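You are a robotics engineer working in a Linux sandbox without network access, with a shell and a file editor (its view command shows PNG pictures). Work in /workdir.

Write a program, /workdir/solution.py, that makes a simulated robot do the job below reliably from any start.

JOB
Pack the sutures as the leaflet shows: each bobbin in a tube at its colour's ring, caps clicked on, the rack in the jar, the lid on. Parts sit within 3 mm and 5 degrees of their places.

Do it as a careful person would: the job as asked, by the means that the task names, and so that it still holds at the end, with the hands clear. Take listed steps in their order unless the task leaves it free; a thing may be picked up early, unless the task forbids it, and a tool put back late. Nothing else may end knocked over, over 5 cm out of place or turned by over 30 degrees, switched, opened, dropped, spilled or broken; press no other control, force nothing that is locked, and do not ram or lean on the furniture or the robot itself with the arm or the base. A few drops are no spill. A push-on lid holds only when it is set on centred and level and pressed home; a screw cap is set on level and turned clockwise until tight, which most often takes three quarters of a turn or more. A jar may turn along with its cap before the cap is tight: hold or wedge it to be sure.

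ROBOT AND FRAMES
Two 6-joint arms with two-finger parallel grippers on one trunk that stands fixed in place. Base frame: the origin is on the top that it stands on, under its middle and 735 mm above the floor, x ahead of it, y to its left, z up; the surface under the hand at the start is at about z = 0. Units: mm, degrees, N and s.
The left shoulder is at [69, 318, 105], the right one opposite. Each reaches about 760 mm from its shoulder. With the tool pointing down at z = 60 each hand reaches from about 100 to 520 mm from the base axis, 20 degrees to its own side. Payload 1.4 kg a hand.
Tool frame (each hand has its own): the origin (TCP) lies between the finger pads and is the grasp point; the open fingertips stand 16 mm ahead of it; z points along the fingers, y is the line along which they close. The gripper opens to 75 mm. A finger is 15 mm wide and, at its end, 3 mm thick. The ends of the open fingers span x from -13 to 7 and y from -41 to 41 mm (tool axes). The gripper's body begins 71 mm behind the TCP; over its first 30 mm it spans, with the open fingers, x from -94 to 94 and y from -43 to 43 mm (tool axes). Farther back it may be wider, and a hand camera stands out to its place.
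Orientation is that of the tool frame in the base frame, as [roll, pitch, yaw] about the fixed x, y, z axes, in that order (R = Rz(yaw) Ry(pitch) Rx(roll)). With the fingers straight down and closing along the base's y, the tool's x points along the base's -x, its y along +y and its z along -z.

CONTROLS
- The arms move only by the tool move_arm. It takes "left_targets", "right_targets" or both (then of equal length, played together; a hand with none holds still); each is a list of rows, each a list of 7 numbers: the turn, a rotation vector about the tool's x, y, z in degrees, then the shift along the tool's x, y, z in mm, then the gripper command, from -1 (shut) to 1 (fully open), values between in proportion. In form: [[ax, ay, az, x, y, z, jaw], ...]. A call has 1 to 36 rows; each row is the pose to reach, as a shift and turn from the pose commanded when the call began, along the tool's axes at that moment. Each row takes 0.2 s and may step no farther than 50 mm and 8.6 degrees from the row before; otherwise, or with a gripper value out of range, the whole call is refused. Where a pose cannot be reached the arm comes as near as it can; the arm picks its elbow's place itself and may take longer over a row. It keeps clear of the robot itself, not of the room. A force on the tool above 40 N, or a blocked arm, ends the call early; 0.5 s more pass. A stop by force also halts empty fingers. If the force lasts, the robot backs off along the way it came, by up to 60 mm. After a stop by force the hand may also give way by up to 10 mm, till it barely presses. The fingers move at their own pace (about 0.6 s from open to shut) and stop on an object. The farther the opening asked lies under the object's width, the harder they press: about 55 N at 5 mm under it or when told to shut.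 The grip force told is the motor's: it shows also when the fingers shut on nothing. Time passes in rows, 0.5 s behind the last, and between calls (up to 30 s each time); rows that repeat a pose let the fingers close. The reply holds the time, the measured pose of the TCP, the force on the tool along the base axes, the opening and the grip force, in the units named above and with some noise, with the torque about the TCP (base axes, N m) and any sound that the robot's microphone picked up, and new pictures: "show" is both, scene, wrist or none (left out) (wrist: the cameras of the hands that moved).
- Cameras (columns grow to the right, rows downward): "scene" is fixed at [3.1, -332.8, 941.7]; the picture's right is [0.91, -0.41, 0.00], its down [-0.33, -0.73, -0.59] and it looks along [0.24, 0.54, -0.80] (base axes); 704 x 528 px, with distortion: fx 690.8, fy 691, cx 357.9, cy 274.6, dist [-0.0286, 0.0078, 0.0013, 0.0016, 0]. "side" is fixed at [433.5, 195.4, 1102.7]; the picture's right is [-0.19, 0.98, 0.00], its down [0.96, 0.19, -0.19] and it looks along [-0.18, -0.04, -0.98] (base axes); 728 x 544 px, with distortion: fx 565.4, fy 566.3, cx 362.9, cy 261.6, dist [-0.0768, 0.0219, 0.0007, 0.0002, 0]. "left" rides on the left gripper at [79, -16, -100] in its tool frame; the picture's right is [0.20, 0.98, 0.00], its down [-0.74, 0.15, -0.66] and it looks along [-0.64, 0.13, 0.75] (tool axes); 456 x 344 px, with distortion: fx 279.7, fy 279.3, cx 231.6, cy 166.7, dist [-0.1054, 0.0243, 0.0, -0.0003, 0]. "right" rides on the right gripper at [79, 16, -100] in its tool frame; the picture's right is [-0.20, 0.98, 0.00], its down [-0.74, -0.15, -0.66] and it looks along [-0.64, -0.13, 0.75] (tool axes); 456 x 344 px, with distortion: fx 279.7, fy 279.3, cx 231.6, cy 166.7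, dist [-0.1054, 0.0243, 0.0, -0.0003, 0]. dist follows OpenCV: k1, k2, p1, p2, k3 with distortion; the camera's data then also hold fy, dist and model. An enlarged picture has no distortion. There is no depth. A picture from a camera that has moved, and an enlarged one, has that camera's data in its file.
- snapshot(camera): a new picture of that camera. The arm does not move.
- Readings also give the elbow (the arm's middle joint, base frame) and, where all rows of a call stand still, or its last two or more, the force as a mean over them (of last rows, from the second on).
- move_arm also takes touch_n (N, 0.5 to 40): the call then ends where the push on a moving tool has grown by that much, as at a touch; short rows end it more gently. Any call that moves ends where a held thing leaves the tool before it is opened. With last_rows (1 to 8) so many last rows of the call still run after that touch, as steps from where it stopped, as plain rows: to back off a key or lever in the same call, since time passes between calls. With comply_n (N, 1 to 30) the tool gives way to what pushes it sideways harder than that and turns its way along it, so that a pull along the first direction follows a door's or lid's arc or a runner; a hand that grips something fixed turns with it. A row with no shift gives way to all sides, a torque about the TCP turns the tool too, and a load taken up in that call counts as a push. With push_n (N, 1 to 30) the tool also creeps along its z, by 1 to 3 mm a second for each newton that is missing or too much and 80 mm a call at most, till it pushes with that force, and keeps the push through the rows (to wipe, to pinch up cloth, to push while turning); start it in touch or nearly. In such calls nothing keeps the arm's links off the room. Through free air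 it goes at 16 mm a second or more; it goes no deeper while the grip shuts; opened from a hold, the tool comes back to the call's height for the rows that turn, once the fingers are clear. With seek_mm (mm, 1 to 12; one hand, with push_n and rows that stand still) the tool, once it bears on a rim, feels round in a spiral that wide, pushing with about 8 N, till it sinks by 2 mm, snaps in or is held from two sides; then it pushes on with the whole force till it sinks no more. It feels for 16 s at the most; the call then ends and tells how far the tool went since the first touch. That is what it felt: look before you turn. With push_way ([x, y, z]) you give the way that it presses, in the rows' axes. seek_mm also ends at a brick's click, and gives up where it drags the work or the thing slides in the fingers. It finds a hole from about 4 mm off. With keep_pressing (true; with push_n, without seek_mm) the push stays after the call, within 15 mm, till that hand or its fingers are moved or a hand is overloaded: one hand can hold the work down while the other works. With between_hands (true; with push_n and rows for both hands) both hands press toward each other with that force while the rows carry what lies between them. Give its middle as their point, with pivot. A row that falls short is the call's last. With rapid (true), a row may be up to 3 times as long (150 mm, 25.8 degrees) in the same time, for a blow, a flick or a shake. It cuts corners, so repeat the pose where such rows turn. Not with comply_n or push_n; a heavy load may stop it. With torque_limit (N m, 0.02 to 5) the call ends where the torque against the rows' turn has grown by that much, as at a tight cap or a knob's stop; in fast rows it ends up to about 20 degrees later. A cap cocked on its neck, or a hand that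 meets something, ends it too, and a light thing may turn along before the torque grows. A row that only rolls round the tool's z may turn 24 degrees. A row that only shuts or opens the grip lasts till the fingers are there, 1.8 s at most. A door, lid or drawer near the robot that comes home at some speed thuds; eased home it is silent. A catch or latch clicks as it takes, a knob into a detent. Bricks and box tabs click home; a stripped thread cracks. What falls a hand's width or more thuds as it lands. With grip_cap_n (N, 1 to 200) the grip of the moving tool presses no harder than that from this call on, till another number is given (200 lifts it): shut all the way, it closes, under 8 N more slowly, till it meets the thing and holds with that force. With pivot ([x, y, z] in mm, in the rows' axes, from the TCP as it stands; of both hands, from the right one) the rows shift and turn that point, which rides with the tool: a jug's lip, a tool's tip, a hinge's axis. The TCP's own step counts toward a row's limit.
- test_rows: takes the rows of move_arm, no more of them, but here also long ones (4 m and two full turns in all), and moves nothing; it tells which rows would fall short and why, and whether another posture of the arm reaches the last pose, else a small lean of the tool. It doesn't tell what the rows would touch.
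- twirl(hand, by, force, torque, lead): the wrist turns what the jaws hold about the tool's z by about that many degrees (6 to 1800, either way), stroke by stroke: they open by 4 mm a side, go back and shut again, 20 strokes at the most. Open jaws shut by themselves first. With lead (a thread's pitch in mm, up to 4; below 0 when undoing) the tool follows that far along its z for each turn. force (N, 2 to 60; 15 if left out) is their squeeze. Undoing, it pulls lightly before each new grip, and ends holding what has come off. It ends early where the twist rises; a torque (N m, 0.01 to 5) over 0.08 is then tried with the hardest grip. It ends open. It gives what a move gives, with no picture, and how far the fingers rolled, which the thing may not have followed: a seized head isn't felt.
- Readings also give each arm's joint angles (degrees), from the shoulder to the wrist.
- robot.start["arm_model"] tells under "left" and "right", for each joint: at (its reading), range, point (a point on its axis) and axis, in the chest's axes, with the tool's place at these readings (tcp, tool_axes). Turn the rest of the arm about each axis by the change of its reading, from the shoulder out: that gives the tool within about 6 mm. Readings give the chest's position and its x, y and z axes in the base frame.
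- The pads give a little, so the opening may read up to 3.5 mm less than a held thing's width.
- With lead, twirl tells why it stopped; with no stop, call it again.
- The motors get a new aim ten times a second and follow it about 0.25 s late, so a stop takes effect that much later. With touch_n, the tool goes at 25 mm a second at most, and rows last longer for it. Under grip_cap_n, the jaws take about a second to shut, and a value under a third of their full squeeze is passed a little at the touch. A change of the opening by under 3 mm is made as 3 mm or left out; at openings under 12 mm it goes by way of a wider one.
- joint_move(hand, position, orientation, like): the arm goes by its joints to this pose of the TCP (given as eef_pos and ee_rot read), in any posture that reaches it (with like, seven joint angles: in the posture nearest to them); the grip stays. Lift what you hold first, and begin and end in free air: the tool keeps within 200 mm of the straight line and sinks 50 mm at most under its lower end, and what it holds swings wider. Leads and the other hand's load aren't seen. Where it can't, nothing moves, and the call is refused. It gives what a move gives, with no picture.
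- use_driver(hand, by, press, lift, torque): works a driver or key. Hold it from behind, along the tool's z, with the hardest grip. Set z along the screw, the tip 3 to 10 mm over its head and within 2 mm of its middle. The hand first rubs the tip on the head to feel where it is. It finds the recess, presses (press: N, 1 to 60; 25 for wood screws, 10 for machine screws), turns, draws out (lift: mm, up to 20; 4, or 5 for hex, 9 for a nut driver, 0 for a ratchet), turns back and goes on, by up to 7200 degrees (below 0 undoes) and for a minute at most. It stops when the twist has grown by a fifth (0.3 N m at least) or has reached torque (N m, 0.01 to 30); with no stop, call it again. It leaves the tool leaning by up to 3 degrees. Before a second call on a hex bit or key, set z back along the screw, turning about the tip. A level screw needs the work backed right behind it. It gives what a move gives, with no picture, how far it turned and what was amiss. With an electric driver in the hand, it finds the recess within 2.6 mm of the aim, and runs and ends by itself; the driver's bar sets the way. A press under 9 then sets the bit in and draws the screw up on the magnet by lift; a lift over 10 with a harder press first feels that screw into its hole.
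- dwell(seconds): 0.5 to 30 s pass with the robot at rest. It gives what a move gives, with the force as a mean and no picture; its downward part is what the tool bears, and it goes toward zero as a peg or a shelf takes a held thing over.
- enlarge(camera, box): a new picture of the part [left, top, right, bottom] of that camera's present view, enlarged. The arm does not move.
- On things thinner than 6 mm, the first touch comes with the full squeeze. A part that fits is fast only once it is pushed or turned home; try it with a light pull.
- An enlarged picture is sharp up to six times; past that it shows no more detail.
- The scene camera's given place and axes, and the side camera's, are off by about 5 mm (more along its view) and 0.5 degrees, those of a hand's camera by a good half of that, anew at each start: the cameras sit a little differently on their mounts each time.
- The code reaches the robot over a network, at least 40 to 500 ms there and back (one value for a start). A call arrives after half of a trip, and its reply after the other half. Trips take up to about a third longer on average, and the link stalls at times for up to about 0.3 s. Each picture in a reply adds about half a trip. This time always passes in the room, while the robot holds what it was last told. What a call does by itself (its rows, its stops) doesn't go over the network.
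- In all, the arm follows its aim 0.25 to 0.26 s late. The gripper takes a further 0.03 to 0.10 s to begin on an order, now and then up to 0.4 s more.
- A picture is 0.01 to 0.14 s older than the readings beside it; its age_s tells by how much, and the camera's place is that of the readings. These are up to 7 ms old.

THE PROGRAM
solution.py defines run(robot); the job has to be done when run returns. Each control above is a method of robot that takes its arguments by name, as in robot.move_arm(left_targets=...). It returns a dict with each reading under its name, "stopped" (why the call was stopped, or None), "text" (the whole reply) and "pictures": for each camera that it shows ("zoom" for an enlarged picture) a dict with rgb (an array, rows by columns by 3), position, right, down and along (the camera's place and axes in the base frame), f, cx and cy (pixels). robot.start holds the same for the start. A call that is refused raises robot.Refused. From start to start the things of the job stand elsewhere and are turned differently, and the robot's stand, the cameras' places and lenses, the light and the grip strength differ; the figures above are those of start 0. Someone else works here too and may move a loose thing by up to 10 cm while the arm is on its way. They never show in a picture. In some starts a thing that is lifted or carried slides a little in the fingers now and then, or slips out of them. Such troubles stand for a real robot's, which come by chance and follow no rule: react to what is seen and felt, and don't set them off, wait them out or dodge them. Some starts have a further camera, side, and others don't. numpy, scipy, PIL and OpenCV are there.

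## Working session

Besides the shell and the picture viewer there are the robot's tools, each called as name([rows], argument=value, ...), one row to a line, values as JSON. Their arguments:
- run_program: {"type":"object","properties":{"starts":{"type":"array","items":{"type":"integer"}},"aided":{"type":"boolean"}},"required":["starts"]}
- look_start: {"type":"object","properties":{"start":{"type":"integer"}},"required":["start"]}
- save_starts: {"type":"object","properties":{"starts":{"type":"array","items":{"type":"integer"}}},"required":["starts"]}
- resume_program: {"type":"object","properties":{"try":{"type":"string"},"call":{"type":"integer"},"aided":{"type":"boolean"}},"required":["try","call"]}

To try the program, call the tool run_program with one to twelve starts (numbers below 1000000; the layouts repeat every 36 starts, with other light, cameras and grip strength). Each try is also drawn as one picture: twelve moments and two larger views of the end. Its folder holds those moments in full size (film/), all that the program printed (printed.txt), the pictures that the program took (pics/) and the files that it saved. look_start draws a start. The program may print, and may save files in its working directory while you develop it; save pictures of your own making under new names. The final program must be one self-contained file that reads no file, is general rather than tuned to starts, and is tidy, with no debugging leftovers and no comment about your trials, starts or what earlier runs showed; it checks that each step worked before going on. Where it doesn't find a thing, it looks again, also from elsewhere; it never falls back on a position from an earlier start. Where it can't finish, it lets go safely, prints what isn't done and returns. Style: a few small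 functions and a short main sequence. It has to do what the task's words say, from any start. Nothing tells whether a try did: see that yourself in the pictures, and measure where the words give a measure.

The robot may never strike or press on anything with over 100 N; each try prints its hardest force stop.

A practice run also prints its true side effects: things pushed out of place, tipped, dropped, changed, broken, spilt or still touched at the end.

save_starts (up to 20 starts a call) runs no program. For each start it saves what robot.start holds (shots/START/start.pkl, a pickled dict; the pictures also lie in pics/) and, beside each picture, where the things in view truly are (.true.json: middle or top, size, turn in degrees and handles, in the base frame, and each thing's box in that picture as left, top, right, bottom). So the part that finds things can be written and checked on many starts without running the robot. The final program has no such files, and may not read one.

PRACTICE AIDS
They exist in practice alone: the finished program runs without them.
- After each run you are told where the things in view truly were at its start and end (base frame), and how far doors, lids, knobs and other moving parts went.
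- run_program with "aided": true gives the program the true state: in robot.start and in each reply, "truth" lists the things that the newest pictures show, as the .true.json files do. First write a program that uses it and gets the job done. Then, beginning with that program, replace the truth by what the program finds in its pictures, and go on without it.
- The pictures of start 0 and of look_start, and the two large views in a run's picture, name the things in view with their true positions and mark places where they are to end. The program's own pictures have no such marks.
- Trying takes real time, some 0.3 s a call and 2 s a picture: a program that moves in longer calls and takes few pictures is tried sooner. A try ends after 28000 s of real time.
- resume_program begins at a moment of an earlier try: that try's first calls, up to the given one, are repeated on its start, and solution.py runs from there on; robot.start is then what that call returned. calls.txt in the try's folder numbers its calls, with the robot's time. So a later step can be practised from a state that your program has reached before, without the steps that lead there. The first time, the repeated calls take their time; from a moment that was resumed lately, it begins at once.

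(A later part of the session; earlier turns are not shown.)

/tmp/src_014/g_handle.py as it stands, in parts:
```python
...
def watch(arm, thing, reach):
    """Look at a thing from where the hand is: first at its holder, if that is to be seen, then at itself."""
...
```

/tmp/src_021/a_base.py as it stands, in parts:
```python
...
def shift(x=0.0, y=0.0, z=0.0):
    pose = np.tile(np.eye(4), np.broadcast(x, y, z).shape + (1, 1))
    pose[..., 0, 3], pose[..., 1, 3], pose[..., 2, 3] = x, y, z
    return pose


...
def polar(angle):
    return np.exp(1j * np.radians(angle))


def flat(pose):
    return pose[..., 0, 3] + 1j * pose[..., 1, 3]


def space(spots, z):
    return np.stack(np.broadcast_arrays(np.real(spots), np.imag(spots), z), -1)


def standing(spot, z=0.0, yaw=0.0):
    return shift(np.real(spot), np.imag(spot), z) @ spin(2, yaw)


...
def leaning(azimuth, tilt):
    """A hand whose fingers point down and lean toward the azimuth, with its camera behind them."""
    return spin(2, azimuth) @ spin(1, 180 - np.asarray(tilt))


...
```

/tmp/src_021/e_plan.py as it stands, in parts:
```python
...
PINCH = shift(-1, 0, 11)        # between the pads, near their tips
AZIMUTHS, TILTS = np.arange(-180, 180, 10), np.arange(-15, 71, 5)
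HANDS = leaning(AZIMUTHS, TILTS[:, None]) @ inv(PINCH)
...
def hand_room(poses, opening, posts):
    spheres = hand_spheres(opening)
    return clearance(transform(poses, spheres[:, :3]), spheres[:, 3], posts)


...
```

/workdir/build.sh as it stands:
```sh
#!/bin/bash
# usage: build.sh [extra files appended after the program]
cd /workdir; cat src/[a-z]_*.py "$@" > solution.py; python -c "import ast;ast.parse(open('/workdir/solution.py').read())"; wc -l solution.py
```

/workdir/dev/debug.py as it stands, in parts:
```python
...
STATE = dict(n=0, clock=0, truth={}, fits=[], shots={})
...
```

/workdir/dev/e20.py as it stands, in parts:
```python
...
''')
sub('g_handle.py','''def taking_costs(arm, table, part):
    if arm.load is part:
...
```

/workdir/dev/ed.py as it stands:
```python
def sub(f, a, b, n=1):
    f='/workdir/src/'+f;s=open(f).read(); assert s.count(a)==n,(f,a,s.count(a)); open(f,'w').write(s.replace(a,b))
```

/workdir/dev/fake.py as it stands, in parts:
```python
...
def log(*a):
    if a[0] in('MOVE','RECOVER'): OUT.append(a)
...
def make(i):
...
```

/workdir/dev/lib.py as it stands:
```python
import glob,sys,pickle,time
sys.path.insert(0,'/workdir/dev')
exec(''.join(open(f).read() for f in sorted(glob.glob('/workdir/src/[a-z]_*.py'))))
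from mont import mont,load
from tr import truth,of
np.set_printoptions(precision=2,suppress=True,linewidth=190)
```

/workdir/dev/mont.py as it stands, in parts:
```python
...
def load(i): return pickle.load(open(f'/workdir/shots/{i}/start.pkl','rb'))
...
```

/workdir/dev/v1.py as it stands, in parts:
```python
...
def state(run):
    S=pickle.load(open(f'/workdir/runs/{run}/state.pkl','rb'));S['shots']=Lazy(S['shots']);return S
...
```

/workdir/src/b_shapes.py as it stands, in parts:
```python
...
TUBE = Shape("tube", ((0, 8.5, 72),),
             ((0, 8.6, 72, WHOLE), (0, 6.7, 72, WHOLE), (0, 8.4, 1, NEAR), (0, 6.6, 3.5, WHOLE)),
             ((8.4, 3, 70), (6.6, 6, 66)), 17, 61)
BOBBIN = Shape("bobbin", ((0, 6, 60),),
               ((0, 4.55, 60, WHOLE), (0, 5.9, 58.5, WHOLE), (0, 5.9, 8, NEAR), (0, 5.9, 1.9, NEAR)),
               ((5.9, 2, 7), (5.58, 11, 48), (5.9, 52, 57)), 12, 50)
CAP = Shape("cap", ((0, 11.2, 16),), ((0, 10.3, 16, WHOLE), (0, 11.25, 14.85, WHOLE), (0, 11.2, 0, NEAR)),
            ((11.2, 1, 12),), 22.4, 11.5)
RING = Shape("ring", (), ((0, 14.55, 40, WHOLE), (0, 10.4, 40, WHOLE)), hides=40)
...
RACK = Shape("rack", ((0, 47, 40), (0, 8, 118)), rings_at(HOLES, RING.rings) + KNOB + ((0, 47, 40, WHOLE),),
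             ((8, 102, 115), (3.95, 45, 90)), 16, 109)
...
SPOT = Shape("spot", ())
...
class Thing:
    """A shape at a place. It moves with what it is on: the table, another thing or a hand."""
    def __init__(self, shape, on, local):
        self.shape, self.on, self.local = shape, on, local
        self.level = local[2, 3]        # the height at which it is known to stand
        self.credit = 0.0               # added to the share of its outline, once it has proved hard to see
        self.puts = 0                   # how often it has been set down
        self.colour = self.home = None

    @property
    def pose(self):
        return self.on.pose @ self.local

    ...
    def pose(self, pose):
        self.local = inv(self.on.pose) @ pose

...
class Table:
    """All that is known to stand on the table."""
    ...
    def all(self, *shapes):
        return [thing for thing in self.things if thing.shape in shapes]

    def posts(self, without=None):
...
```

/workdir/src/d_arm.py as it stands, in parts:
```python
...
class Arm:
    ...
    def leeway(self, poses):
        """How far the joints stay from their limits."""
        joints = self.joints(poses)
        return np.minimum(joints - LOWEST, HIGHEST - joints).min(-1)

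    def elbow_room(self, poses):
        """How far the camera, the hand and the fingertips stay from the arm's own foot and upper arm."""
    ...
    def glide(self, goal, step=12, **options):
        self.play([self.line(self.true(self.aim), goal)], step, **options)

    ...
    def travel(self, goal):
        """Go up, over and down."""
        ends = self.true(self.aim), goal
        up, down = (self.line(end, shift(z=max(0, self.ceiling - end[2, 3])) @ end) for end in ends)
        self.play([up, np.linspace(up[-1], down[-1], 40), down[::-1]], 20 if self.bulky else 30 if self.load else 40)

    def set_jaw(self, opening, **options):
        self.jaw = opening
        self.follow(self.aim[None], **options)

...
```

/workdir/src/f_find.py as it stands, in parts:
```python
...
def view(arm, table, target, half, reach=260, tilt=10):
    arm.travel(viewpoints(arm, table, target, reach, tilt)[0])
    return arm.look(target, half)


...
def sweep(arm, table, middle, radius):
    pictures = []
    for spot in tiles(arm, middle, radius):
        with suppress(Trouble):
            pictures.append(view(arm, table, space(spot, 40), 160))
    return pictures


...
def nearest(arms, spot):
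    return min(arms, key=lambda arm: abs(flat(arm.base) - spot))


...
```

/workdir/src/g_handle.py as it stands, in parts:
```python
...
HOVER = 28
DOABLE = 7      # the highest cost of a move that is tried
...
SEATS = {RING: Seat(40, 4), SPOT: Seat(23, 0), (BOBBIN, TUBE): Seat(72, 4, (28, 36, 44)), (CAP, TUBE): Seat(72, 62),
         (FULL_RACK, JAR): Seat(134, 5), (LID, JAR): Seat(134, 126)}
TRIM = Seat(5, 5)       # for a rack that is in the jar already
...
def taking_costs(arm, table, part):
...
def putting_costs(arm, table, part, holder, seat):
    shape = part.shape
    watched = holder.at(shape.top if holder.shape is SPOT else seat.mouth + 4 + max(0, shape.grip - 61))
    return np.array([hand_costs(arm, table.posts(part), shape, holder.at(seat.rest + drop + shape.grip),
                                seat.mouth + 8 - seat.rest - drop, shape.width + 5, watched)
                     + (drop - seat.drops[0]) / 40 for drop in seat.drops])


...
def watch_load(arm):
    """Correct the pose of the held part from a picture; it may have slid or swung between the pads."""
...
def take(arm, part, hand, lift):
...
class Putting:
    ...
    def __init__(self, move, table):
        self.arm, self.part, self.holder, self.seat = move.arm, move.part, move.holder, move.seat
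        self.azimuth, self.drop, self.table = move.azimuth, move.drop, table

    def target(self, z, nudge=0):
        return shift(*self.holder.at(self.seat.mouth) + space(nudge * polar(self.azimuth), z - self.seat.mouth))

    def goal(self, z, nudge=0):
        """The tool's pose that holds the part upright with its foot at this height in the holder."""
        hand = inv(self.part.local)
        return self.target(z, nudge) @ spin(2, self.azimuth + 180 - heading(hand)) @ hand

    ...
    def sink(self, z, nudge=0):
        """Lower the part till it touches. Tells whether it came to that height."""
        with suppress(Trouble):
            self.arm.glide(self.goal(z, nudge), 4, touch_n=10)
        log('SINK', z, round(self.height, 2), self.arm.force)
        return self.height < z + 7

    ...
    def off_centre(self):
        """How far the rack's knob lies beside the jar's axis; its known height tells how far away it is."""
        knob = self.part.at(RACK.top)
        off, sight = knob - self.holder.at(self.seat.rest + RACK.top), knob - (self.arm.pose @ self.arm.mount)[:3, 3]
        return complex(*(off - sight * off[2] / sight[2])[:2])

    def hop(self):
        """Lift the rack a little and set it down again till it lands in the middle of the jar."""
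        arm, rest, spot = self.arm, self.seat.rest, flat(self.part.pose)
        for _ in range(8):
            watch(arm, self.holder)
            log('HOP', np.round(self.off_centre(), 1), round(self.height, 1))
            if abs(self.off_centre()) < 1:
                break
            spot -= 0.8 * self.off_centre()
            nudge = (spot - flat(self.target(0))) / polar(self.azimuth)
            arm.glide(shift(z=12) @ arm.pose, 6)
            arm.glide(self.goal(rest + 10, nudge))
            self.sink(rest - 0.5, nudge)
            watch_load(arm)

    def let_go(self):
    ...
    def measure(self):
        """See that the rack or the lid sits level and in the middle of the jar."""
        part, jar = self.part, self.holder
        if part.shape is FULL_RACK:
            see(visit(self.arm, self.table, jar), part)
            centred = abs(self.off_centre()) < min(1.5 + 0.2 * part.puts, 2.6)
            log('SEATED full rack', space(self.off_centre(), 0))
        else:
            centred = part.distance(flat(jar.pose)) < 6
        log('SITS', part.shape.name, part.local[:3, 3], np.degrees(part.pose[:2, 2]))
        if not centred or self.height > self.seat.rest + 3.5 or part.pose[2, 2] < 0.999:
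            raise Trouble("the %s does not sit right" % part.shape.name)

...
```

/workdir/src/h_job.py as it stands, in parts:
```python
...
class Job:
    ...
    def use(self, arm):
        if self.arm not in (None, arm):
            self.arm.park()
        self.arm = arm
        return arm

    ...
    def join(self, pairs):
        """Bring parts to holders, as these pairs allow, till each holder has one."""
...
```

```bash
cd /workdir/dev; python - <<'EOF'
from ed import sub
sub('g_handle.py','''        """Lift the rack a little and set it down again till it lands in the middle of the jar."""
        arm, rest, spot = self.arm, self.seat.rest, flat(self.part.pose)
        for _ in range(8):
            watch(arm, self.holder)
            log('HOP', np.round(self.off_centre(), 1), round(self.height, 1))
            if abs(self.off_centre()) < 1:
                break
            spot -= 0.8 * self.off_centre()
            nudge = (spot - flat(self.target(0))) / polar(self.azimuth)
            arm.glide(shift(z=12) @ arm.pose, 6)
            arm.glide(self.goal(rest + 10, nudge))
            self.sink(rest - 0.5, nudge)
            watch_load(arm)
''','''        """Lift the rack a little and set it down, as upright as it stood, till it lands in the middle of the jar."""
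        arm, landing = self.arm, self.arm.pose
        for _ in range(8):
            watch(arm, self.holder)
            self.expected = self.off_centre() + self.part.bias
            log('HOP', np.round(self.expected, 1), np.round(self.part.bias, 1), round(self.height, 1))
            if abs(self.expected) < 1:
                break
            landing = standing(-0.8 * self.expected) @ landing
            arm.glide(shift(z=12) @ arm.pose, 6)
            arm.glide(shift(z=10) @ landing)
            with suppress(Trouble):
                arm.glide(shift(z=-1) @ landing, 4, touch_n=10)
            watch_load(arm)
''')
sub('g_handle.py','''            centred = abs(self.off_centre()) < min(1.5 + 0.2 * part.puts, 2.6)
''','''            centred = abs(self.off_centre()) < min(1.5 + 0.2 * part.puts, 2.8)
            if self.seat is TRIM:
                part.bias += 0.7 * (self.off_centre() - self.expected)
''')
sub('g_handle.py','''        self.azimuth, self.drop, self.table = move.azimuth, move.drop, table
''','''        self.azimuth, self.drop, self.table = move.azimuth, move.drop, table
        self.expected = 0j      # where the part is to be found, from its holder's axis, once it is let go
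''')
sub('b_shapes.py','''        self.puts = 0                   # how often it has been set down
''','''        self.puts = 0                   # how often it has been set down
        self.bias = 0j                  # how far it has proved to end from where it seemed to be while held
''')
EOF
cat p1.py; cat > y1.py <<'EOF'
from fake import *
arm=make(0).arm
print(arm.hand)
tab=Table()
for tp in (-40,-35,-30,-25,-20,-10):
    print('tilt',tp,'room',hand_room((shift(0,500,8)@leaning(0,tp)@inv(PINCH))[None],26,tab.posts()))
    for R in (150,200,250,300,350,400,450):
        az=np.arange(0,180,10)
        P=shift(60+R,300,8)@leaning(az,tp)@inv(PINCH);S=np.stack([P,shift(z=28)@P])
        ok=(arm.leeway(S).min(0)>1.5)&(arm.elbow_room(S).min(0)>0)
        print('  ',R,''.join('#' if o else '.' for o in ok))
EOF
python y1.py
```

```text
from lib import *
import types
def world(i):
    S=load(i);rob=types.SimpleNamespace(start=S);T=truth(i);tab=Table()
    c=lambda n:np.array([complex(*t['centre'][:2]) for t in of(T,n)])
    r=of(T,'tube rack')[0];rack=tab.add(RACK,tab,standing(c('tube rack')[0],0,r['yaw']+30))
    for n,B,sh in(('suture tube',TUBE_BLOCK,TUBE),('suture bobbin',BOBBIN_BLOCK,BOBBIN)):
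        p=c(n);k=np.unravel_index(abs(p-p[:,None]).argmax(),(len(p),)*2);b=tab.add(B,tab,standing(p.mean(),0,np.angle(p[k[0]]-p[k[1]],deg=True)))
        for s in ROW: tab.add(sh,b,standing(s,5))
    tr=tab.add(TRAY,tab,standing(c('tube cap')[0]))
    tab.add(CAP,tr,standing(0,4))
    tab.add(JAR,tab,standing(c('soaking jar')[0]));tab.add(LID,tab,standing(c('steel lid')[0]))
    arms=[Arm(rob,h) for h in('left','right')];arm=min(arms,key=lambda a:abs(flat(a.base)-flat(rack.pose)))
    return tab,rack,arm,arms
if __name__=='__main__':

  for i in map(int,sys.argv[1:]):
    t0=time.time();tab,rack,arm,_=world(i)
    def pc(th): return hand_costs(arm,tab.posts(th),th.pose[:3,3]+[0,0,th.shape.grip],30,th.shape.width+12,th.pose[:3,3]+[0,0,th.shape.top])
    print('== layout',i,'rack',round(abs(flat(rack.pose)-flat(arm.base))))
    for sh,zs,mouth,seat in((TUBE,[6],40,4),(BOBBIN,[38,46,54],76,6),(CAP,[66],76,66)):
        src=[pc(t).min(1) for t in tab.all(sh)];new=[tab.add(sh,rack,standing(h,seat)) for h in HOLES]
        o=[];rel=[]
        for h,me in zip(HOLES,new):
            sp=flat(rack.pose@standing(h));rel.append(np.angle((sp-flat(rack.pose))/(flat(arm.base)-flat(rack.pose)),deg=True))
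            P=tab.posts(me)
            if sh is CAP: P=P[abs(P[:,0]-sp)>1]
            o.append(np.min([hand_costs(arm,P,space(sp,z+sh.grip),mouth+6-z,sh.width+6,space(sp,mouth)).min(1)+(z-zs[0])/40 for z in zs],0))
        tot=np.array(src)[:,None]+np.array(o)[None];k=np.argsort(rel)
        print(f'{sh.name:7}','holes',np.array(rel)[k].round(),'worst src',tot.min(2).max(0)[k],'best src',tot.min(2).min(0)[k],'tilt',TILTS[tot.min(0).argmin(1)][k])
    print(round(time.time()-t0,1))
left
tilt -40 room [1.6]
   150 ##############....
   200 ...############...
   250 .....##########...
   300 .......#######....
   350 ........######....
   400 .........#####....
   450 .........####.....
tilt -35 room [1.61]
   150 ##############....
   200 ################..
   250 ....###########...
   300 ......########....
   350 .......#######....
   400 ........######....
   450 .........####.....
tilt -30 room [1.67]
   150 ##############..#.
   200 ###############...
   250 ..#############...
   300 .....#########....
   350 .......#######....
   400 ........######....
   450 .........####.....
tilt -25 room [1.78]
   150 ################..
   200 ###############...
   250 ##############....
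   300 ...###########....
   350 ......########....
   400 .......######.....
   450 .........####.....
tilt -20 room [1.93]
   150 ################..
   200 ###############...
   250 ##############....
   300 ##############....
   350 ....##########....
   400 .......######.....
   450 ........#####.....
tilt -10 room [2.38]
   150 ###############...
   200 ##############....
   250 ##############....
   300 #############.....
   350 #############.....
   400 ....#########.....
   450 .......######.....
```

```bash
cd /workdir/dev; cat > y2.py <<'EOF'
from fake import *
for i in map(int,sys.argv[1:]):
    job=make(i);tab=job.table;arm=job.arm;rings=tab.all(RING);out=[]
    k=[list(TILTS).index(t) for t in (50,55,60,65,70)]
    def best(part,holder):
        seat=SEATS.get(holder.shape) or SEATS[part.shape,holder.shape]
        return putting_costs(arm,tab,part,holder,seat).min((0,2))[k]
    def home(p): return Thing(SPOT,p.on,p.local)
    def fmt(c): c=np.array(c); return ' '.join(str(n) for n in (c<DOABLE).sum(0))
    tubes=tab.all(TUBE)
    out+=['tube home',fmt([best(t,home(t)) for t in tubes]),'ring(empty)',fmt([best(tubes[0],r) for r in rings])]
    for t,r in zip(tubes,rings): t.on,t.local=r,shift(z=4)
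    out+=['ring(full)',fmt([best(t,r) for t,r in zip(tubes,rings)])]
    bob=tab.all(BOBBIN)
    out+=['| bob home',fmt([best(b,home(b)) for b in bob]),'tube',fmt([best(bob[0],t) for t in tubes])]
    caps=tab.all(CAP)
    out+=['| cap tube',fmt([best(caps[0],t) for t in tubes])]
    print(i,round(abs(flat(rings[0].on.pose)-flat(arm.base))),*out,flush=True)
EOF
python y2.py 0 1 2 3 4 5 6 7 8 9 14 24 25 27 30
```

```text
0 182 tube home 6 6 6 4 4 ring(empty) 0 0 0 0 0 ring(full) 0 0 0 0 0 | bob home 6 6 6 6 0 tube 6 6 6 5 4 | cap tube 6 5 4 3 2
1 328 tube home 6 6 6 4 4 ring(empty) 0 0 0 0 0 ring(full) 0 0 0 0 0 | bob home 6 6 6 6 0 tube 6 6 6 6 6 | cap tube 6 5 5 5 4
2 294 tube home 6 5 5 2 2 ring(empty) 0 0 0 0 0 ring(full) 0 0 0 0 0 | bob home 6 6 6 6 0 tube 6 6 6 6 6 | cap tube 6 6 6 5 4
3 247 tube home 6 6 6 6 6 ring(empty) 0 0 0 0 0 ring(full) 0 0 0 0 0 | bob home 6 6 6 6 0 tube 6 6 6 6 6 | cap tube 6 6 6 5 4
4 222 tube home 6 6 6 6 6 ring(empty) 0 0 0 0 0 ring(full) 0 0 0 0 0 | bob home 3 2 2 2 0 tube 6 6 6 6 6 | cap tube 5 6 5 5 3
5 287 tube home 6 6 6 2 2 ring(empty) 0 0 0 0 0 ring(full) 0 0 0 0 0 | bob home 6 6 6 6 0 tube 6 6 6 6 6 | cap tube 6 5 5 5 4
6 289 tube home 6 6 6 6 6 ring(empty) 0 0 0 0 0 ring(full) 0 0 0 0 0 | bob home 6 6 6 6 0 tube 6 6 6 6 6 | cap tube 5 6 5 4 4
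7 243 tube home 6 5 5 3 2 ring(empty) 0 0 0 0 0 ring(full) 0 0 0 0 0 | bob home 6 6 6 6 0 tube 6 6 6 6 6 | cap tube 6 6 6 5 3
8 211 tube home 6 6 6 6 6 ring(empty) 0 0 0 0 0 ring(full) 0 0 0 0 0 | bob home 5 5 5 5 0 tube 6 6 6 6 6 | cap tube 6 6 6 4 2
9 177 tube home 6 4 3 1 2 ring(empty) 0 0 0 0 0 ring(full) 0 0 0 0 0 | bob home 6 6 6 5 0 tube 6 6 5 4 4 | cap tube 5 4 3 1 0
14 379 tube home 6 6 6 6 6 ring(empty) 0 0 0 0 0 ring(full) 0 0 0 0 0 | bob home 6 6 6 6 0 tube 6 6 6 6 6 | cap tube 5 5 5 5 4
24 303 tube home 6 6 6 6 6 ring(empty) 0 0 0 0 0 ring(full) 0 0 0 0 0 | bob home 3 3 3 3 0 tube 6 6 6 6 6 | cap tube 6 6 6 5 4
25 258 tube home 6 6 6 6 6 ring(empty) 0 0 0 0 0 ring(full) 0 0 0 0 0 | bob home 6 6 5 5 0 tube 6 6 6 6 6 | cap tube 6 6 6 6 3
27 359 tube home 6 6 6 6 6 ring(empty) 0 0 0 0 0 ring(full) 0 0 0 0 0 | bob home 6 6 6 6 0 tube 6 6 6 6 6 | cap tube 5 5 5 5 3
30 307 tube home 6 6 6 6 6 ring(empty) 0 0 0 0 0 ring(full) 0 0 0 0 0 | bob home 6 6 6 6 0 tube 6 6 6 6 6 | cap tube 5 5 5 2 1
```

```bash
cd /workdir; cat > dev/x_drop.py <<'EOF'


# dev only: drop parts in mid-carry and see where they land
RNG = np.random.default_rng(5)
def drop_test(job):
    table, arm = job.table, job.use(nearest(job.arms, flat(job.table.all(RACK)[0].pose)))
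    rack = table.all(RACK)[0]
    for shape, count in ((TUBE, 3), (BOBBIN, 4), (CAP, 5)):
        for part, ring in list(zip(table.all(shape), table.all(RING)))[:count]:
            try:
                costs = taking_costs(arm, table, part)
                if costs.min() > 7: continue
                t, a = np.unravel_index(costs.argmin(), costs.shape)
                take(arm, part, HANDS[t, a], HOVER + 5)
                spot = flat(part.pose) + RNG.uniform(0, 0.7) * (flat(rack.pose) - flat(part.pose))
                spot = flat(arm.base) + abs(spot - flat(arm.base)) * np.exp(1j * np.angle(spot - flat(arm.base)))
                goal = shift(*space(spot, arm.ceiling)) @ leaning(np.angle(spot - flat(arm.base), deg=True), TILTS[t])
                arm.travel(goal)
                log('DROP', shape.name, 'from', np.round(part.pose[:3, 3]))
                arm.set_jaw(40); arm.load = None; table.things.remove(part)
                job.robot.dwell(seconds=3)
                p = view(arm, table, space(spot, 0), 300, 400)
                log('LANDED', [(t['name'][-6:], t['centre'], t.get('tilt'), t.get('yaw')) for t in p.shot and STATE['truth'] if t['name'].endswith(shape.name) and (t['centre'][2] < 30 and shape is not CAP or shape is CAP and (t['centre'][2] != 12 or t.get('tilt')) or t.get('tilt', 0) > 3)])
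            except Trouble as e:
                log('SKIP', e)
    STATE['posts'] = table.posts()
    STATE['sweep'] = [p.shot['id'] for p in sweep(arm, table, flat(rack.pose), 430)]
    seen = {}
    for i in STATE['sweep']:
        for t in STATE['shots'][i]['truth'] or []:
            if t['name'].endswith(('tube', 'bobbin', 'cap')): seen[t['name'], round(t['centre'][0] / 5), round(t['centre'][1] / 5)] = t
    STATE['final'] = list(seen.values())
    STATE['close'] = []
    for t in seen.values():
        if t.get('tilt', 0) > 20 or t['name'].endswith('cap') and t['centre'][2] < 10:
            log('FINAL', t)
            for tilt in (10, -15):
                with suppress(Trouble):
                    STATE['close'].append((view(arm, table, np.array(t['centre']), 70, 260 if tilt > 0 else 400, tilt).shot['id'], t))
STEPS = (STEPS[0], ('drop', drop_test))
EOF
./build.sh dev/debug.py dev/x_drop.py
```

```text
1601 solution.py
```

run_program(starts=[205,3,24], aided=true)

```text
start 205: the program ran to its end; ended at 908 s after 358 calls; force stops 0; side effects: none; picture: runs/024_start205/film.png
truly, at the start (base frame, mm): tube rack middle [292.0, 187.0, 59.0], turned -91.0 degrees; suture tube middle [458.0, 480.0, 41.0], turned -2.0 degrees; suture bobbin middle [243.0, 432.0, 35.0], turned -32.0 degrees; suture tube middle [456.0, 440.0, 41.0], turned -2.0 degrees; suture bobbin middle [307.0, 534.0, 35.0], turned -32.0 degrees; suture tube middle [455.0, 400.0, 41.0], turned -2.0 degrees; suture bobbin middle [200.0, 365.0, 35.0], turned -32.0 degrees; suture tube middle [453.0, 360.0, 41.0], turned -2.0 degrees; suture bobbin middle [286.0, 500.0, 35.0], turned -32.0 degrees; suture tube middle [452.0, 320.0, 41.0], turned -2.0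 degrees; suture bobbin middle [222.0, 398.0, 35.0], turned -32.0 degrees; suture tube middle [450.0, 280.0, 41.0], turned -2.0 degrees; suture bobbin middle [264.0, 466.0, 35.0], turned -32.0 degrees; soaking jar middle [482.0, -116.0, 67.0], turned -28.0 degrees; steel lid middle [431.0, 81.0, 19.0], turned 5.0 degrees; tube cap middle [252.0, 39.0, 12.0], turned -17.0 degrees
truly, at the end (base frame, mm): tube rack middle [292.0, 187.0, 59.0], turned -91.0 degrees; suture tube middle [458.0, 480.0, 41.0], turned -2.0 degrees; suture bobbin middle [397.0, 330.0, 6.0], turned -30.0 degrees; suture tube middle [457.0, 440.0, 41.0], turned -2.0 degrees; suture bobbin middle [307.0, 534.0, 35.0], turned -32.0 degrees; suture tube middle [455.0, 400.0, 41.0], turned -2.0 degrees; suture bobbin middle [264.0, 337.0, 6.0], turned -80.0 degrees; suture tube middle [384.0, 249.0, 9.0], turned -171.0 degrees; suture bobbin middle [286.0, 500.0, 35.0], turned -32.0 degrees; suture tube middle [367.0, 247.0, 36.0], turned -22.0 degrees; suture bobbin middle [230.0, 393.0, 56.0], turned -67.0 degrees; suture tube middle [371.0, 226.0, 36.0], turned -14.0 degrees; suture bobbin middle [356.0, 301.0, 6.0], turned -112.0 degrees; soaking jar middle [482.0, -116.0, 67.0], turned -28.0 degrees; steel lid middle [431.0, 81.0, 19.0], turned 5.0 degrees; tube cap middle [252.0, 39.0, 12.0], turned -17.0 degrees

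start 3: the program ran to its end; ended at 904 s after 394 calls; force stops 0; side effects: none; picture: runs/024_start3/film.png
truly, at the start (base frame, mm): tube rack middle [277.0, 181.0, 59.0], turned -86.0 degrees; suture tube middle [465.0, 349.0, 41.0], turned -1.0 degrees; suture bobbin middle [246.0, 396.0, 35.0], turned 16.0 degrees; suture tube middle [464.0, 309.0, 41.0], turned -1.0 degrees; suture bobbin middle [212.0, 511.0, 35.0], turned 16.0 degrees; suture tube middle [463.0, 269.0, 41.0], turned -1.0 degrees; suture bobbin middle [268.0, 319.0, 35.0], turned 16.0 degrees; suture tube middle [462.0, 229.0, 41.0], turned -1.0 degrees; suture bobbin middle [223.0, 473.0, 35.0], turned 16.0 degrees; suture tube middle [461.0, 189.0, 41.0], turned -1.0 degrees; suture bobbin middle [257.0, 357.0, 35.0], turned 16.0 degrees; suture tube middle [460.0, 149.0, 41.0], turned -1.0 degrees; suture bobbin middle [235.0, 434.0, 35.0], turned 16.0 degrees; soaking jar middle [473.0, -152.0, 67.0], turned -108.0 degrees; steel lid middle [439.0, 40.0, 19.0], turned -3.0 degrees; tube cap middle [203.0, 24.0, 12.0], turned 19.0 degrees
truly, at the end (base frame, mm): tube rack middle [277.0, 181.0, 59.0], turned -86.0 degrees; suture tube middle [465.0, 349.0, 41.0], turned -1.0 degrees; suture bobbin middle [259.0, 342.0, 56.0], turned -12.0 degrees; suture tube middle [464.0, 309.0, 41.0], turned -1.0 degrees; suture bobbin middle [212.0, 512.0, 35.0], turned 16.0 degrees; suture tube middle [463.0, 269.0, 41.0], turned -1.0 degrees; suture bobbin middle [290.0, 263.0, 6.0], turned 28.0 degrees; suture tube middle [395.0, 262.0, 9.0], turned 11.0 degrees; suture bobbin middle [223.0, 473.0, 35.0], turned 16.0 degrees; suture tube middle [364.0,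 190.0, 36.0], turned -13.0 degrees; suture bobbin middle [173.0, 354.0, 6.0], turned 89.0 degrees; suture tube middle [313.0, 132.0, 8.0], turned -54.0 degrees; suture bobbin middle [314.0, 405.0, 6.0], turned -135.0 degrees; soaking jar middle [473.0, -152.0, 67.0], turned -108.0 degrees; steel lid middle [439.0, 40.0, 19.0], turned -3.0 degrees; tube cap middle [203.0, 24.0, 12.0], turned 19.0 degrees

start 24: the program ran to its end; ended at 807 s after 354 calls; force stops 0; side effects: none; picture: runs/024_start24/film.png
truly, at the start (base frame, mm): tube rack middle [356.0, -237.0, 59.0], turned -45.0 degrees; suture tube middle [229.0, 90.0, 41.0], turned 27.0 degrees; suture bobbin middle [161.0, -194.0, 35.0], turned 29.0 degrees; suture tube middle [247.0, 55.0, 41.0], turned 27.0 degrees; suture bobbin middle [103.0, -89.0, 35.0], turned 29.0 degrees; suture tube middle [265.0, 19.0, 41.0], turned 27.0 degrees; suture bobbin middle [200.0, -264.0, 35.0], turned 29.0 degrees; suture tube middle [283.0, -17.0, 41.0], turned 27.0 degrees; suture bobbin middle [122.0, -124.0, 35.0], turned 29.0 degrees; suture tube middle [301.0, -53.0, 41.0], turned 27.0 degrees; suture bobbin middle [180.0, -229.0, 35.0], turned 29.0 degrees; suture tube middle [319.0, -88.0, 41.0], turned 27.0 degrees; suture bobbin middle [141.0, -159.0, 35.0], turned 29.0 degrees; soaking jar middle [583.0, -330.0, 67.0], turned 28.0 degrees; steel lid middle [466.0, -120.0, 19.0], turned 137.0 degrees; tube cap middle [362.0, -422.0, 12.0], turned 65.0 degrees
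truly, at the end (base frame, mm): tube rack middle [356.0, -237.0, 59.0], turned -45.0 degrees; suture tube middle [229.0, 90.0, 41.0], turned 27.0 degrees; suture bobbin middle [259.0, -153.0, 6.0], turned 14.0 degrees; suture tube middle [247.0, 55.0, 41.0], turned 27.0 degrees; suture bobbin middle [103.0, -89.0, 35.0], turned 29.0 degrees; suture tube middle [265.0, 19.0, 41.0], turned 27.0 degrees; suture bobbin middle [292.0, -169.0, 6.0], turned -130.0 degrees; suture tube middle [393.0, -110.0, 9.0], turned 141.0 degrees; suture bobbin middle [122.0, -124.0, 35.0], turned 29.0 degrees; suture tube middle [297.0, -142.0, 9.0], turned -135.0 degrees; suture bobbin middle [253.0, -243.0, 6.0], turned 98.0 degrees; suture tube middle [389.0, -179.0, 9.0], turned 80.0 degrees; suture bobbin middle [232.0, -141.0, 6.0], turned 31.0 degrees; soaking jar middle [583.0, -330.0, 67.0], turned 28.0 degrees; steel lid middle [466.0, -120.0, 19.0], turned 137.0 degrees; tube cap middle [360.0, -427.0, 12.0], turned 69.0 degrees
```

```bash
cd /workdir; for s in 205 3 24; do grep -h "DROP\|SKIP" runs/024_start$s/log.txt | cut -c14-80 | tr '\n' ';'; echo; python - <<EOF
import pickle
S=pickle.load(open('runs/024_start$s/state.pkl','rb'))
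for t in S['final']:
    if not (t['centre'][2] in (35,41) and not t.get('tilt')): print('  ',t['name'],t['centre'],t.get('tilt'),t.get('yaw'))
print(S['sweep'],[i for i,t in S['close']]); print(S['final'][0])
EOF
done; cd dev; python - <<'EOF'
import cv2,numpy as np
ims=[cv2.imread(f'/workdir/runs/024_start{s}/film.png')[600:,:640] for s in (205,3,24)]
cv2.imwrite('/workdir/view/a.png',np.hstack(ims))
EOF
```

```text
DROP tube from [373. 227. 155.];SKIP stopped in row 15 (left hand): the held thing left the tool; t;DROP tube from [404. 299. 154.];DROP bobbin from [229. 332. 156.];DROP bobbin from [233. 394. 156.];DROP bobbin from [265. 371. 154.];DROP bobbin from [282. 390. 156.];DROP cap from [ 299. -112.  158.];DROP cap from [ 246. -101.  158.];SKIP the cap is not where it was;DROP cap from [280. 129. 155.];DROP cap from [319.  83. 154.];
   suture bobbin [397.0, 330.0, 6.0] 90 -30.0
   suture bobbin [264.0, 337.0, 6.0] 90 -80.0
   suture tube [384.0, 249.0, 9.0] 90 -171.0
   suture tube [367.0, 247.0, 36.0] 0 -22.0
   suture bobbin [230.0, 393.0, 56.0] 0 -67.0
   suture tube [371.0, 226.0, 36.0] 0 -14.0
   suture bobbin [356.0, 301.0, 6.0] 90 -112.0
   tube cap [252.0, 39.0, 12.0] 0 -17.0
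[288, 290, 292, 294, 296, 298, 300, 302, 304, 306, 308, 310, 312, 314, 316, 318, 320, 322, 324, 326, 328, 330, 332, 334, 336, 338] [341, 343, 345, 347, 349, 352, 354, 356]
{'name': 'suture tube', 'centre': [458.0, 480.0, 41.0], 'size': [17.0, 17.0, 72.0], 'yaw': -2.0, 'tilt': 0, 'foot_top_z': [5.0, 77.0]}
DROP tube from [365. 168. 156.];DROP tube from [366. 186. 156.];DROP tube from [406. 211. 155.];DROP bobbin from [275. 293. 157.];DROP bobbin from [266. 355. 156.];DROP bobbin from [260. 341. 157.];DROP bobbin from [253. 368. 157.];DROP cap from [ 329. -105.  161.];DROP cap from [ 276. -138.  161.];DROP cap from [294. 116. 154.];DROP cap from [263.  50. 155.];DROP cap from [281.  38. 152.];
   suture bobbin [259.0, 342.0, 56.0] 0 -12.0
   suture bobbin [290.0, 263.0, 6.0] 90 28.0
   suture tube [395.0, 262.0, 9.0] 90 11.0
   suture tube [364.0, 190.0, 36.0] 0 -13.0
   suture bobbin [173.0, 354.0, 6.0] 90 89.0
   suture tube [313.0, 132.0, 8.0] 90 -54.0
   suture bobbin [314.0, 405.0, 6.0] 90 -135.0
   tube cap [203.0, 24.0, 12.0] 0 19.0
[321, 323, 325, 327, 329, 331, 333, 335, 337, 339, 341, 343, 345, 347, 349, 351, 353, 355, 357, 359, 361, 363, 365, 367, 369] [372, 374, 376, 378, 381, 383, 385, 387, 390, 392]
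{'name': 'suture tube', 'centre': [465.0, 349.0, 41.0], 'size': [17.0, 17.0, 72.0], 'yaw': -1.0, 'tilt': 0, 'foot_top_z': [5.0, 77.0]}
DROP tube from [ 345. -171.  156.];DROP tube from [ 338. -155.  156.];DROP tube from [314. -93. 156.];DROP bobbin from [ 237. -259.  156.];DROP bobbin from [ 221. -214.  158.];DROP bobbin from [ 217. -204.  156.];DROP bobbin from [ 205. -180.  156.];DROP cap from [ 523. -420.  162.];DROP cap from [ 505. -476.  161.];DROP cap from [ 389. -284.  154.];DROP cap from [ 400. -353.  155.];SKIP the cap is not where it was;
   suture bobbin [259.0, -153.0, 6.0] 90 14.0
   suture bobbin [292.0, -169.0, 6.0] 90 -130.0
   suture tube [393.0, -110.0, 9.0] 90 141.0
   suture tube [297.0, -142.0, 9.0] 90 -135.0
   suture bobbin [253.0, -243.0, 6.0] 90 98.0
   suture tube [389.0, -179.0, 9.0] 90 80.0
   suture bobbin [232.0, -141.0, 6.0] 90 31.0
   tube cap [360.0, -427.0, 12.0] 0 69.0
[274, 276, 278, 280, 282, 284, 286, 288, 290, 292, 294, 296, 298, 300, 302, 304, 306, 308, 310, 312, 314, 316, 318, 320, 322, 324] [326, 328, 330, 332, 334, 336, 338, 340, 342, 344, 346, 348, 350, 352]
{'name': 'suture tube', 'centre': [229.0, 90.0, 41.0], 'size': [17.0, 17.0, 72.0], 'yaw': 27.0, 'tilt': 0, 'foot_top_z': [5.0, 77.0]}
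```

```bash
cd /workdir; grep -n -B16 -A6 "SKIP stopped" runs/024_start205/log.txt | cut -c1-260; for r in 015_start0 016_start29 017_start6; do grep -B4 "RECOVER stopped" runs/$r/log.txt | grep -v fit | cut -c1-250; done
```

```text
151-[132  457.8]    l  3rows last[ 3.84  0.12  9.28 -0.17] pos[448.9 319.4  94.8] F[1.  0.8 0.3] open 30.8 gf 0.1  
152-[133  457.8]  fit block of tubes pic133 share 0.82 at[456.3 380.7   0.4] lean[-0.2 -0.2] moved[ 0.  -0.1  0.2 -0.2 -0.2  0.1] 
153-[133  457.8]  fit tube pic133 share 0.50 at[453.7 321.5   5.2] lean[ 0.1 -0.9] moved[-0.1 -0.2  0.   0.2 -0.3  0. ] TRUTH-fit[-1.8 -0.9 -0.2] tilt 0
154-[134  459.9]    l  4rows last[ 6.53  0.77 17.87 -0.17] pos[448.6 320.3  76.5] F[-0.1  0.3  1. ] open 30.8 gf 0.1  
155-[135  459.9]  fit block of tubes pic135 share 0.79 at[455.9 381.3   0.4] lean[-0.2 -0.2] moved[ 0.1 -0.1  0.2 -0.2 -0.2  0.1] 
156-[135  459.9]  fit tube pic135 share 0.59 at[453.7 322.4   5. ] lean[ 0.  -1.1] moved[-0.1 -0.2 -0.1 -0.1 -0.1  0. ] TRUTH-fit[-1.7 -1.7 -0. ] tilt 0
157-[136  461.5]    l  2rows last[ 0.21  0.82  0.38 -0.17] pos[448.8 321.1  76.1] F[-0.7 -1.5  0.9] open 30.8 gf 0.0  
158-[137  461.5]  fit block of tubes pic137 share 0.78 at[455.9 381.7   0.2] lean[-0.3 -0.2] moved[-0.1  0.   0.  -0.3 -0.2  0.1] 
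159-[137  461.5]  fit tube pic137 share 0.56 at[453.6 322.8   4.9] lean[ 0.1 -1.1] moved[ 0.  -0.4 -0.   0.1 -0.   0. ] TRUTH-fit[-1.7 -2.1  0.1] tilt 0
160-[138  463.5]    l  1rows last[-0.  0.  0. -1.] pos[449.2 320.9  75.4] F[-2.1 -1.   0.8] open 15.9 gf 46.5 {'grip_cap_n': 45} 
161-[139  463.5]  fit block of tubes pic139 share 0.79 at[456.1 381.4   0.5] lean[-0.2 -0.3] moved[ 0.3 -0.2  0.3 -0.2 -0.3 -0.1] 
162-[139  463.5]  fit tube pic139 share 0.48 at[454.4 322.5   5. ] lean[ 0.2 -1.3] moved[-0.  -0.1 -0.1  0.  -0.1  0. ] TRUTH-fit[-2.5 -1.7  0.1] tilt 0
163-[140  466.3]    l  8rows last[-11.48   0.11 -30.84  -1.  ] pos[450.4 320.6 107.6] F[-0.8  0.  -1.2] open 15.9 gf 46.5  
164-[141  466.3]  fit tube pic141 share 0.53 at[455.8 321.8  37.1] lean[-0.2 -0.9] moved[-0.4  0.2  0.3  0.4 -0.4 -0.2] TRUTH-fit[-2.7 -1.3 -0.1] tilt 0
165-[141  466.3]  fit tube pic141 share 0.53 at[455.7 321.8  37.3] lean[-0.4 -0.9] moved[-0.2  0.2 -0.   0.4  0.2 -0.1] TRUTH-fit[-2.5 -1.2 -0.3] tilt 0
166-[142  471.2]    l 17rows last[  34.87  -73.56 -139.49   -1.  ] pos[369.  247.6 224.8] F[-1.6  1.1 -1. ] open 0.0 gf 38.5  {'stopped': 'stopped in row 15 (left hand): the held thing left the tool; the commanded pose is now the measured one', 'heard': 'thud'
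167:[142  471.2] SKIP stopped in row 15 (left hand): the held thing left the tool; the commanded pose is now the measured one
168-[143  475.8]    l 19rows last[-14.76 125.58 134.73  -0.17] pos[449.4 361.2 103.6] F[1.8 0.2 0.1] open 31.1 gf 0.1  
169-[144  475.8]  fit block of tubes pic144 share 0.82 at[456.3 380.7   0.7] lean[-0.3 -0.2] moved[ 0.4  0.4  0.5 -0.3 -0.2 -0.1] 
170-[144  475.8]  fit tube pic144 share 0.49 at[455.4 361.2   5.5] lean[-0.1 -0.7] moved[ 0.5  0.2 -0.1  0.2 -0.4 -0. ] TRUTH-fit[-2.3 -0.8 -0.5] tilt 0
171-[145  477.7]    l  3rows last[ 2.71 -0.84  8.4  -0.17] pos[449.8 360.5  96. ] F[0.3 0.  1.7] open 31.1 gf 0.0  
172-[146  477.7]  fit block of tubes pic146 share 0.80 at[456.6 379.9   0.3] lean[-0.3 -0.2] moved[ 0.2 -0.4 -0.1 -0.3 -0.2 -0.1] 
173-[146  477.7]  fit tube pic146 share 0.52 at[455.7 360.6   5.1] lean[-0.1 -0.9] moved[ 0.2 -0.1 -0.   0.  -0.2  0. ] TRUTH-fit[-2.7 -0.1 -0.1] tilt 0
[665 1093.0]    r  6rows last[-14.37  -0.58 -29.04  -1.  ] pos[422.6  86.2  76.6] F[-0.8 -1.2 -2. ] open 21.1 gf 42.4  
[667 1094.7] TRUTH MOVED steel lid [427.0, 79.0, 51.0] -> [428.0, 82.0, 19.0] yaw -9.0 -8.0 tilt 0
[667 1094.7]    r 20rows last[ 224.18  -87.55 -298.51   -1.  ] pos[414.2  77.5 158.9] F[ 0.2 -0.2 -1.8] open 0.0 gf 0.0  {'stopped': 'stopped in row 4 (right hand): the held thing left the tool; the commanded pose is now the measured one'}
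[667 1094.7] RECOVER stopped in row 4 (right hand): the held thing left the tool; the commanded pose is now the measured one
[681 1235.2]    r  8rows last[-17.27  -2.88 -27.75  -1.  ] pos[398.   72.4  70.8] F[ 0.2  0.  -3.3] open 21.2 gf 41.0  
[683 1237.9] TRUTH MOVED steel lid [401.0, 68.0, 47.0] -> [402.0, 65.0, 19.0] yaw -6.0 -6.0 tilt 0
[683 1237.9]    r 28rows last[ 109.79 -106.74 -253.43   -1.  ] pos[400.6  72.1 200. ] F[-1.5 -1.6 -2. ] open 0.0 gf 6.6  {'stopped': 'stopped in row 7 (right hand): the held thing left the tool; the commanded pose is now the measured one', 'heard': '
[683 1237.9] RECOVER stopped in row 7 (right hand): the held thing left the tool; the commanded pose is now the measured one
--
[701 1286.4]    r  8rows last[-15.56  -2.02 -27.51  -1.  ] pos[396.1  65.7  70. ] F[ 1.3  1.4 -2.4] open 21.2 gf 40.9  
[703 1288.9] TRUTH MOVED steel lid [400.0, 62.0, 47.0] -> [397.0, 59.0, 19.0] yaw -6.0 -7.0 tilt 0
[703 1288.9]    r 28rows last[ 103.58 -101.68 -250.1    -1.  ] pos[398.7  65.6 183.5] F[-1.4 -2.6 -2.1] open 0.0 gf 5.4  {'stopped': 'stopped in row 6 (right hand): the held thing left the tool; the commanded pose is now the measured one'}
[703 1288.9] RECOVER stopped in row 6 (right hand): the held thing left the tool; the commanded pose is now the measured one
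[675 1287.0]    r  8rows last[-12.49   0.42 -29.87  -1.  ] pos[433.7  -7.3  68. ] F[ 0.  -0.3 -2.3] open 21.0 gf 44.0  
[677 1293.7] TRUTH MOVED steel lid [438.0, -5.0, 50.0] -> [358.0, -301.0, 19.0] yaw 1.0 -63.0 tilt 0
[677 1293.7]    r 29rows last[ 153.77 -177.05 -266.38   -1.  ] pos[ 353.7 -304.2  246.3] F[-0.4  0.4 -1. ] open 0.0 gf 13.2  {'stopped': 'stopped in row 27 (right hand): the held thing left the tool; the commanded pose is now the measured one', 'hear
[677 1293.7] RECOVER stopped in row 27 (right hand): the held thing left the tool; the commanded pose is now the measured one
```

```bash
cd /workdir; ls runs/024_start3/film | tail -3; python - <<'EOF'
import cv2,numpy as np,glob
ims=[cv2.imread(sorted(glob.glob(f'/workdir/runs/024_start{s}/film/*.png'))[-1]) for s in (205,3,24)]
print([i.shape for i in ims])
ims=[cv2.resize(i[120:528,130:620],None,fx=1.35,fy=1.35,interpolation=cv2.INTER_CUBIC) for i in ims]
cv2.imwrite('/workdir/view/a.png',np.hstack(ims))
EOF
```

```text
09_618s.png
10_769s.png
11_904s.png
[(400, 640, 3), (400, 640, 3), (400, 640, 3)]
```

View /workdir/view/a.png

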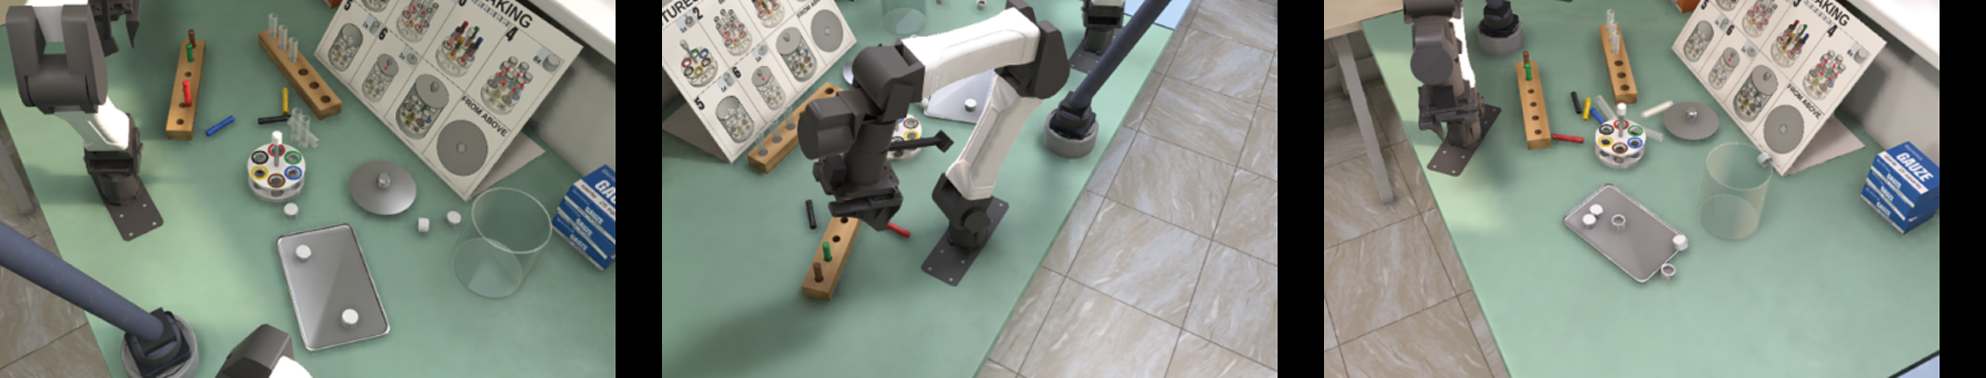

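```bash
cd /workdir/dev; cat > y3.py <<'EOF'
import pickle,cv2,numpy as np,sys
ims=[]
for s in (205,3,24):
    S=pickle.load(open(f'../runs/024_start{s}/state.pkl','rb'))
    for i,t in S['close']:
        if 'tube' in t['name']:
            im=cv2.imdecode(S['shots'][i]['rgb'],1)[...,::-1]; h,w=im.shape[:2]
            im=np.ascontiguousarray(im[h//2-h//3:h//2+h//3,w//2-h//3:w//2+h//3]);im=cv2.resize(im,(400,400)); cv2.putText(im,f'{s}:{i}',(5,20),0,.7,(0,255,255),2);ims.append(im)
print(h,w,len(ims))
while len(ims)%4: ims.append(0*ims[0])
cv2.imwrite('/workdir/view/a.png',np.vstack([np.hstack(ims[k:k+4]) for k in range(0,len(ims),4)]))
EOF
python y3.py
```

```text
347 456 12
```

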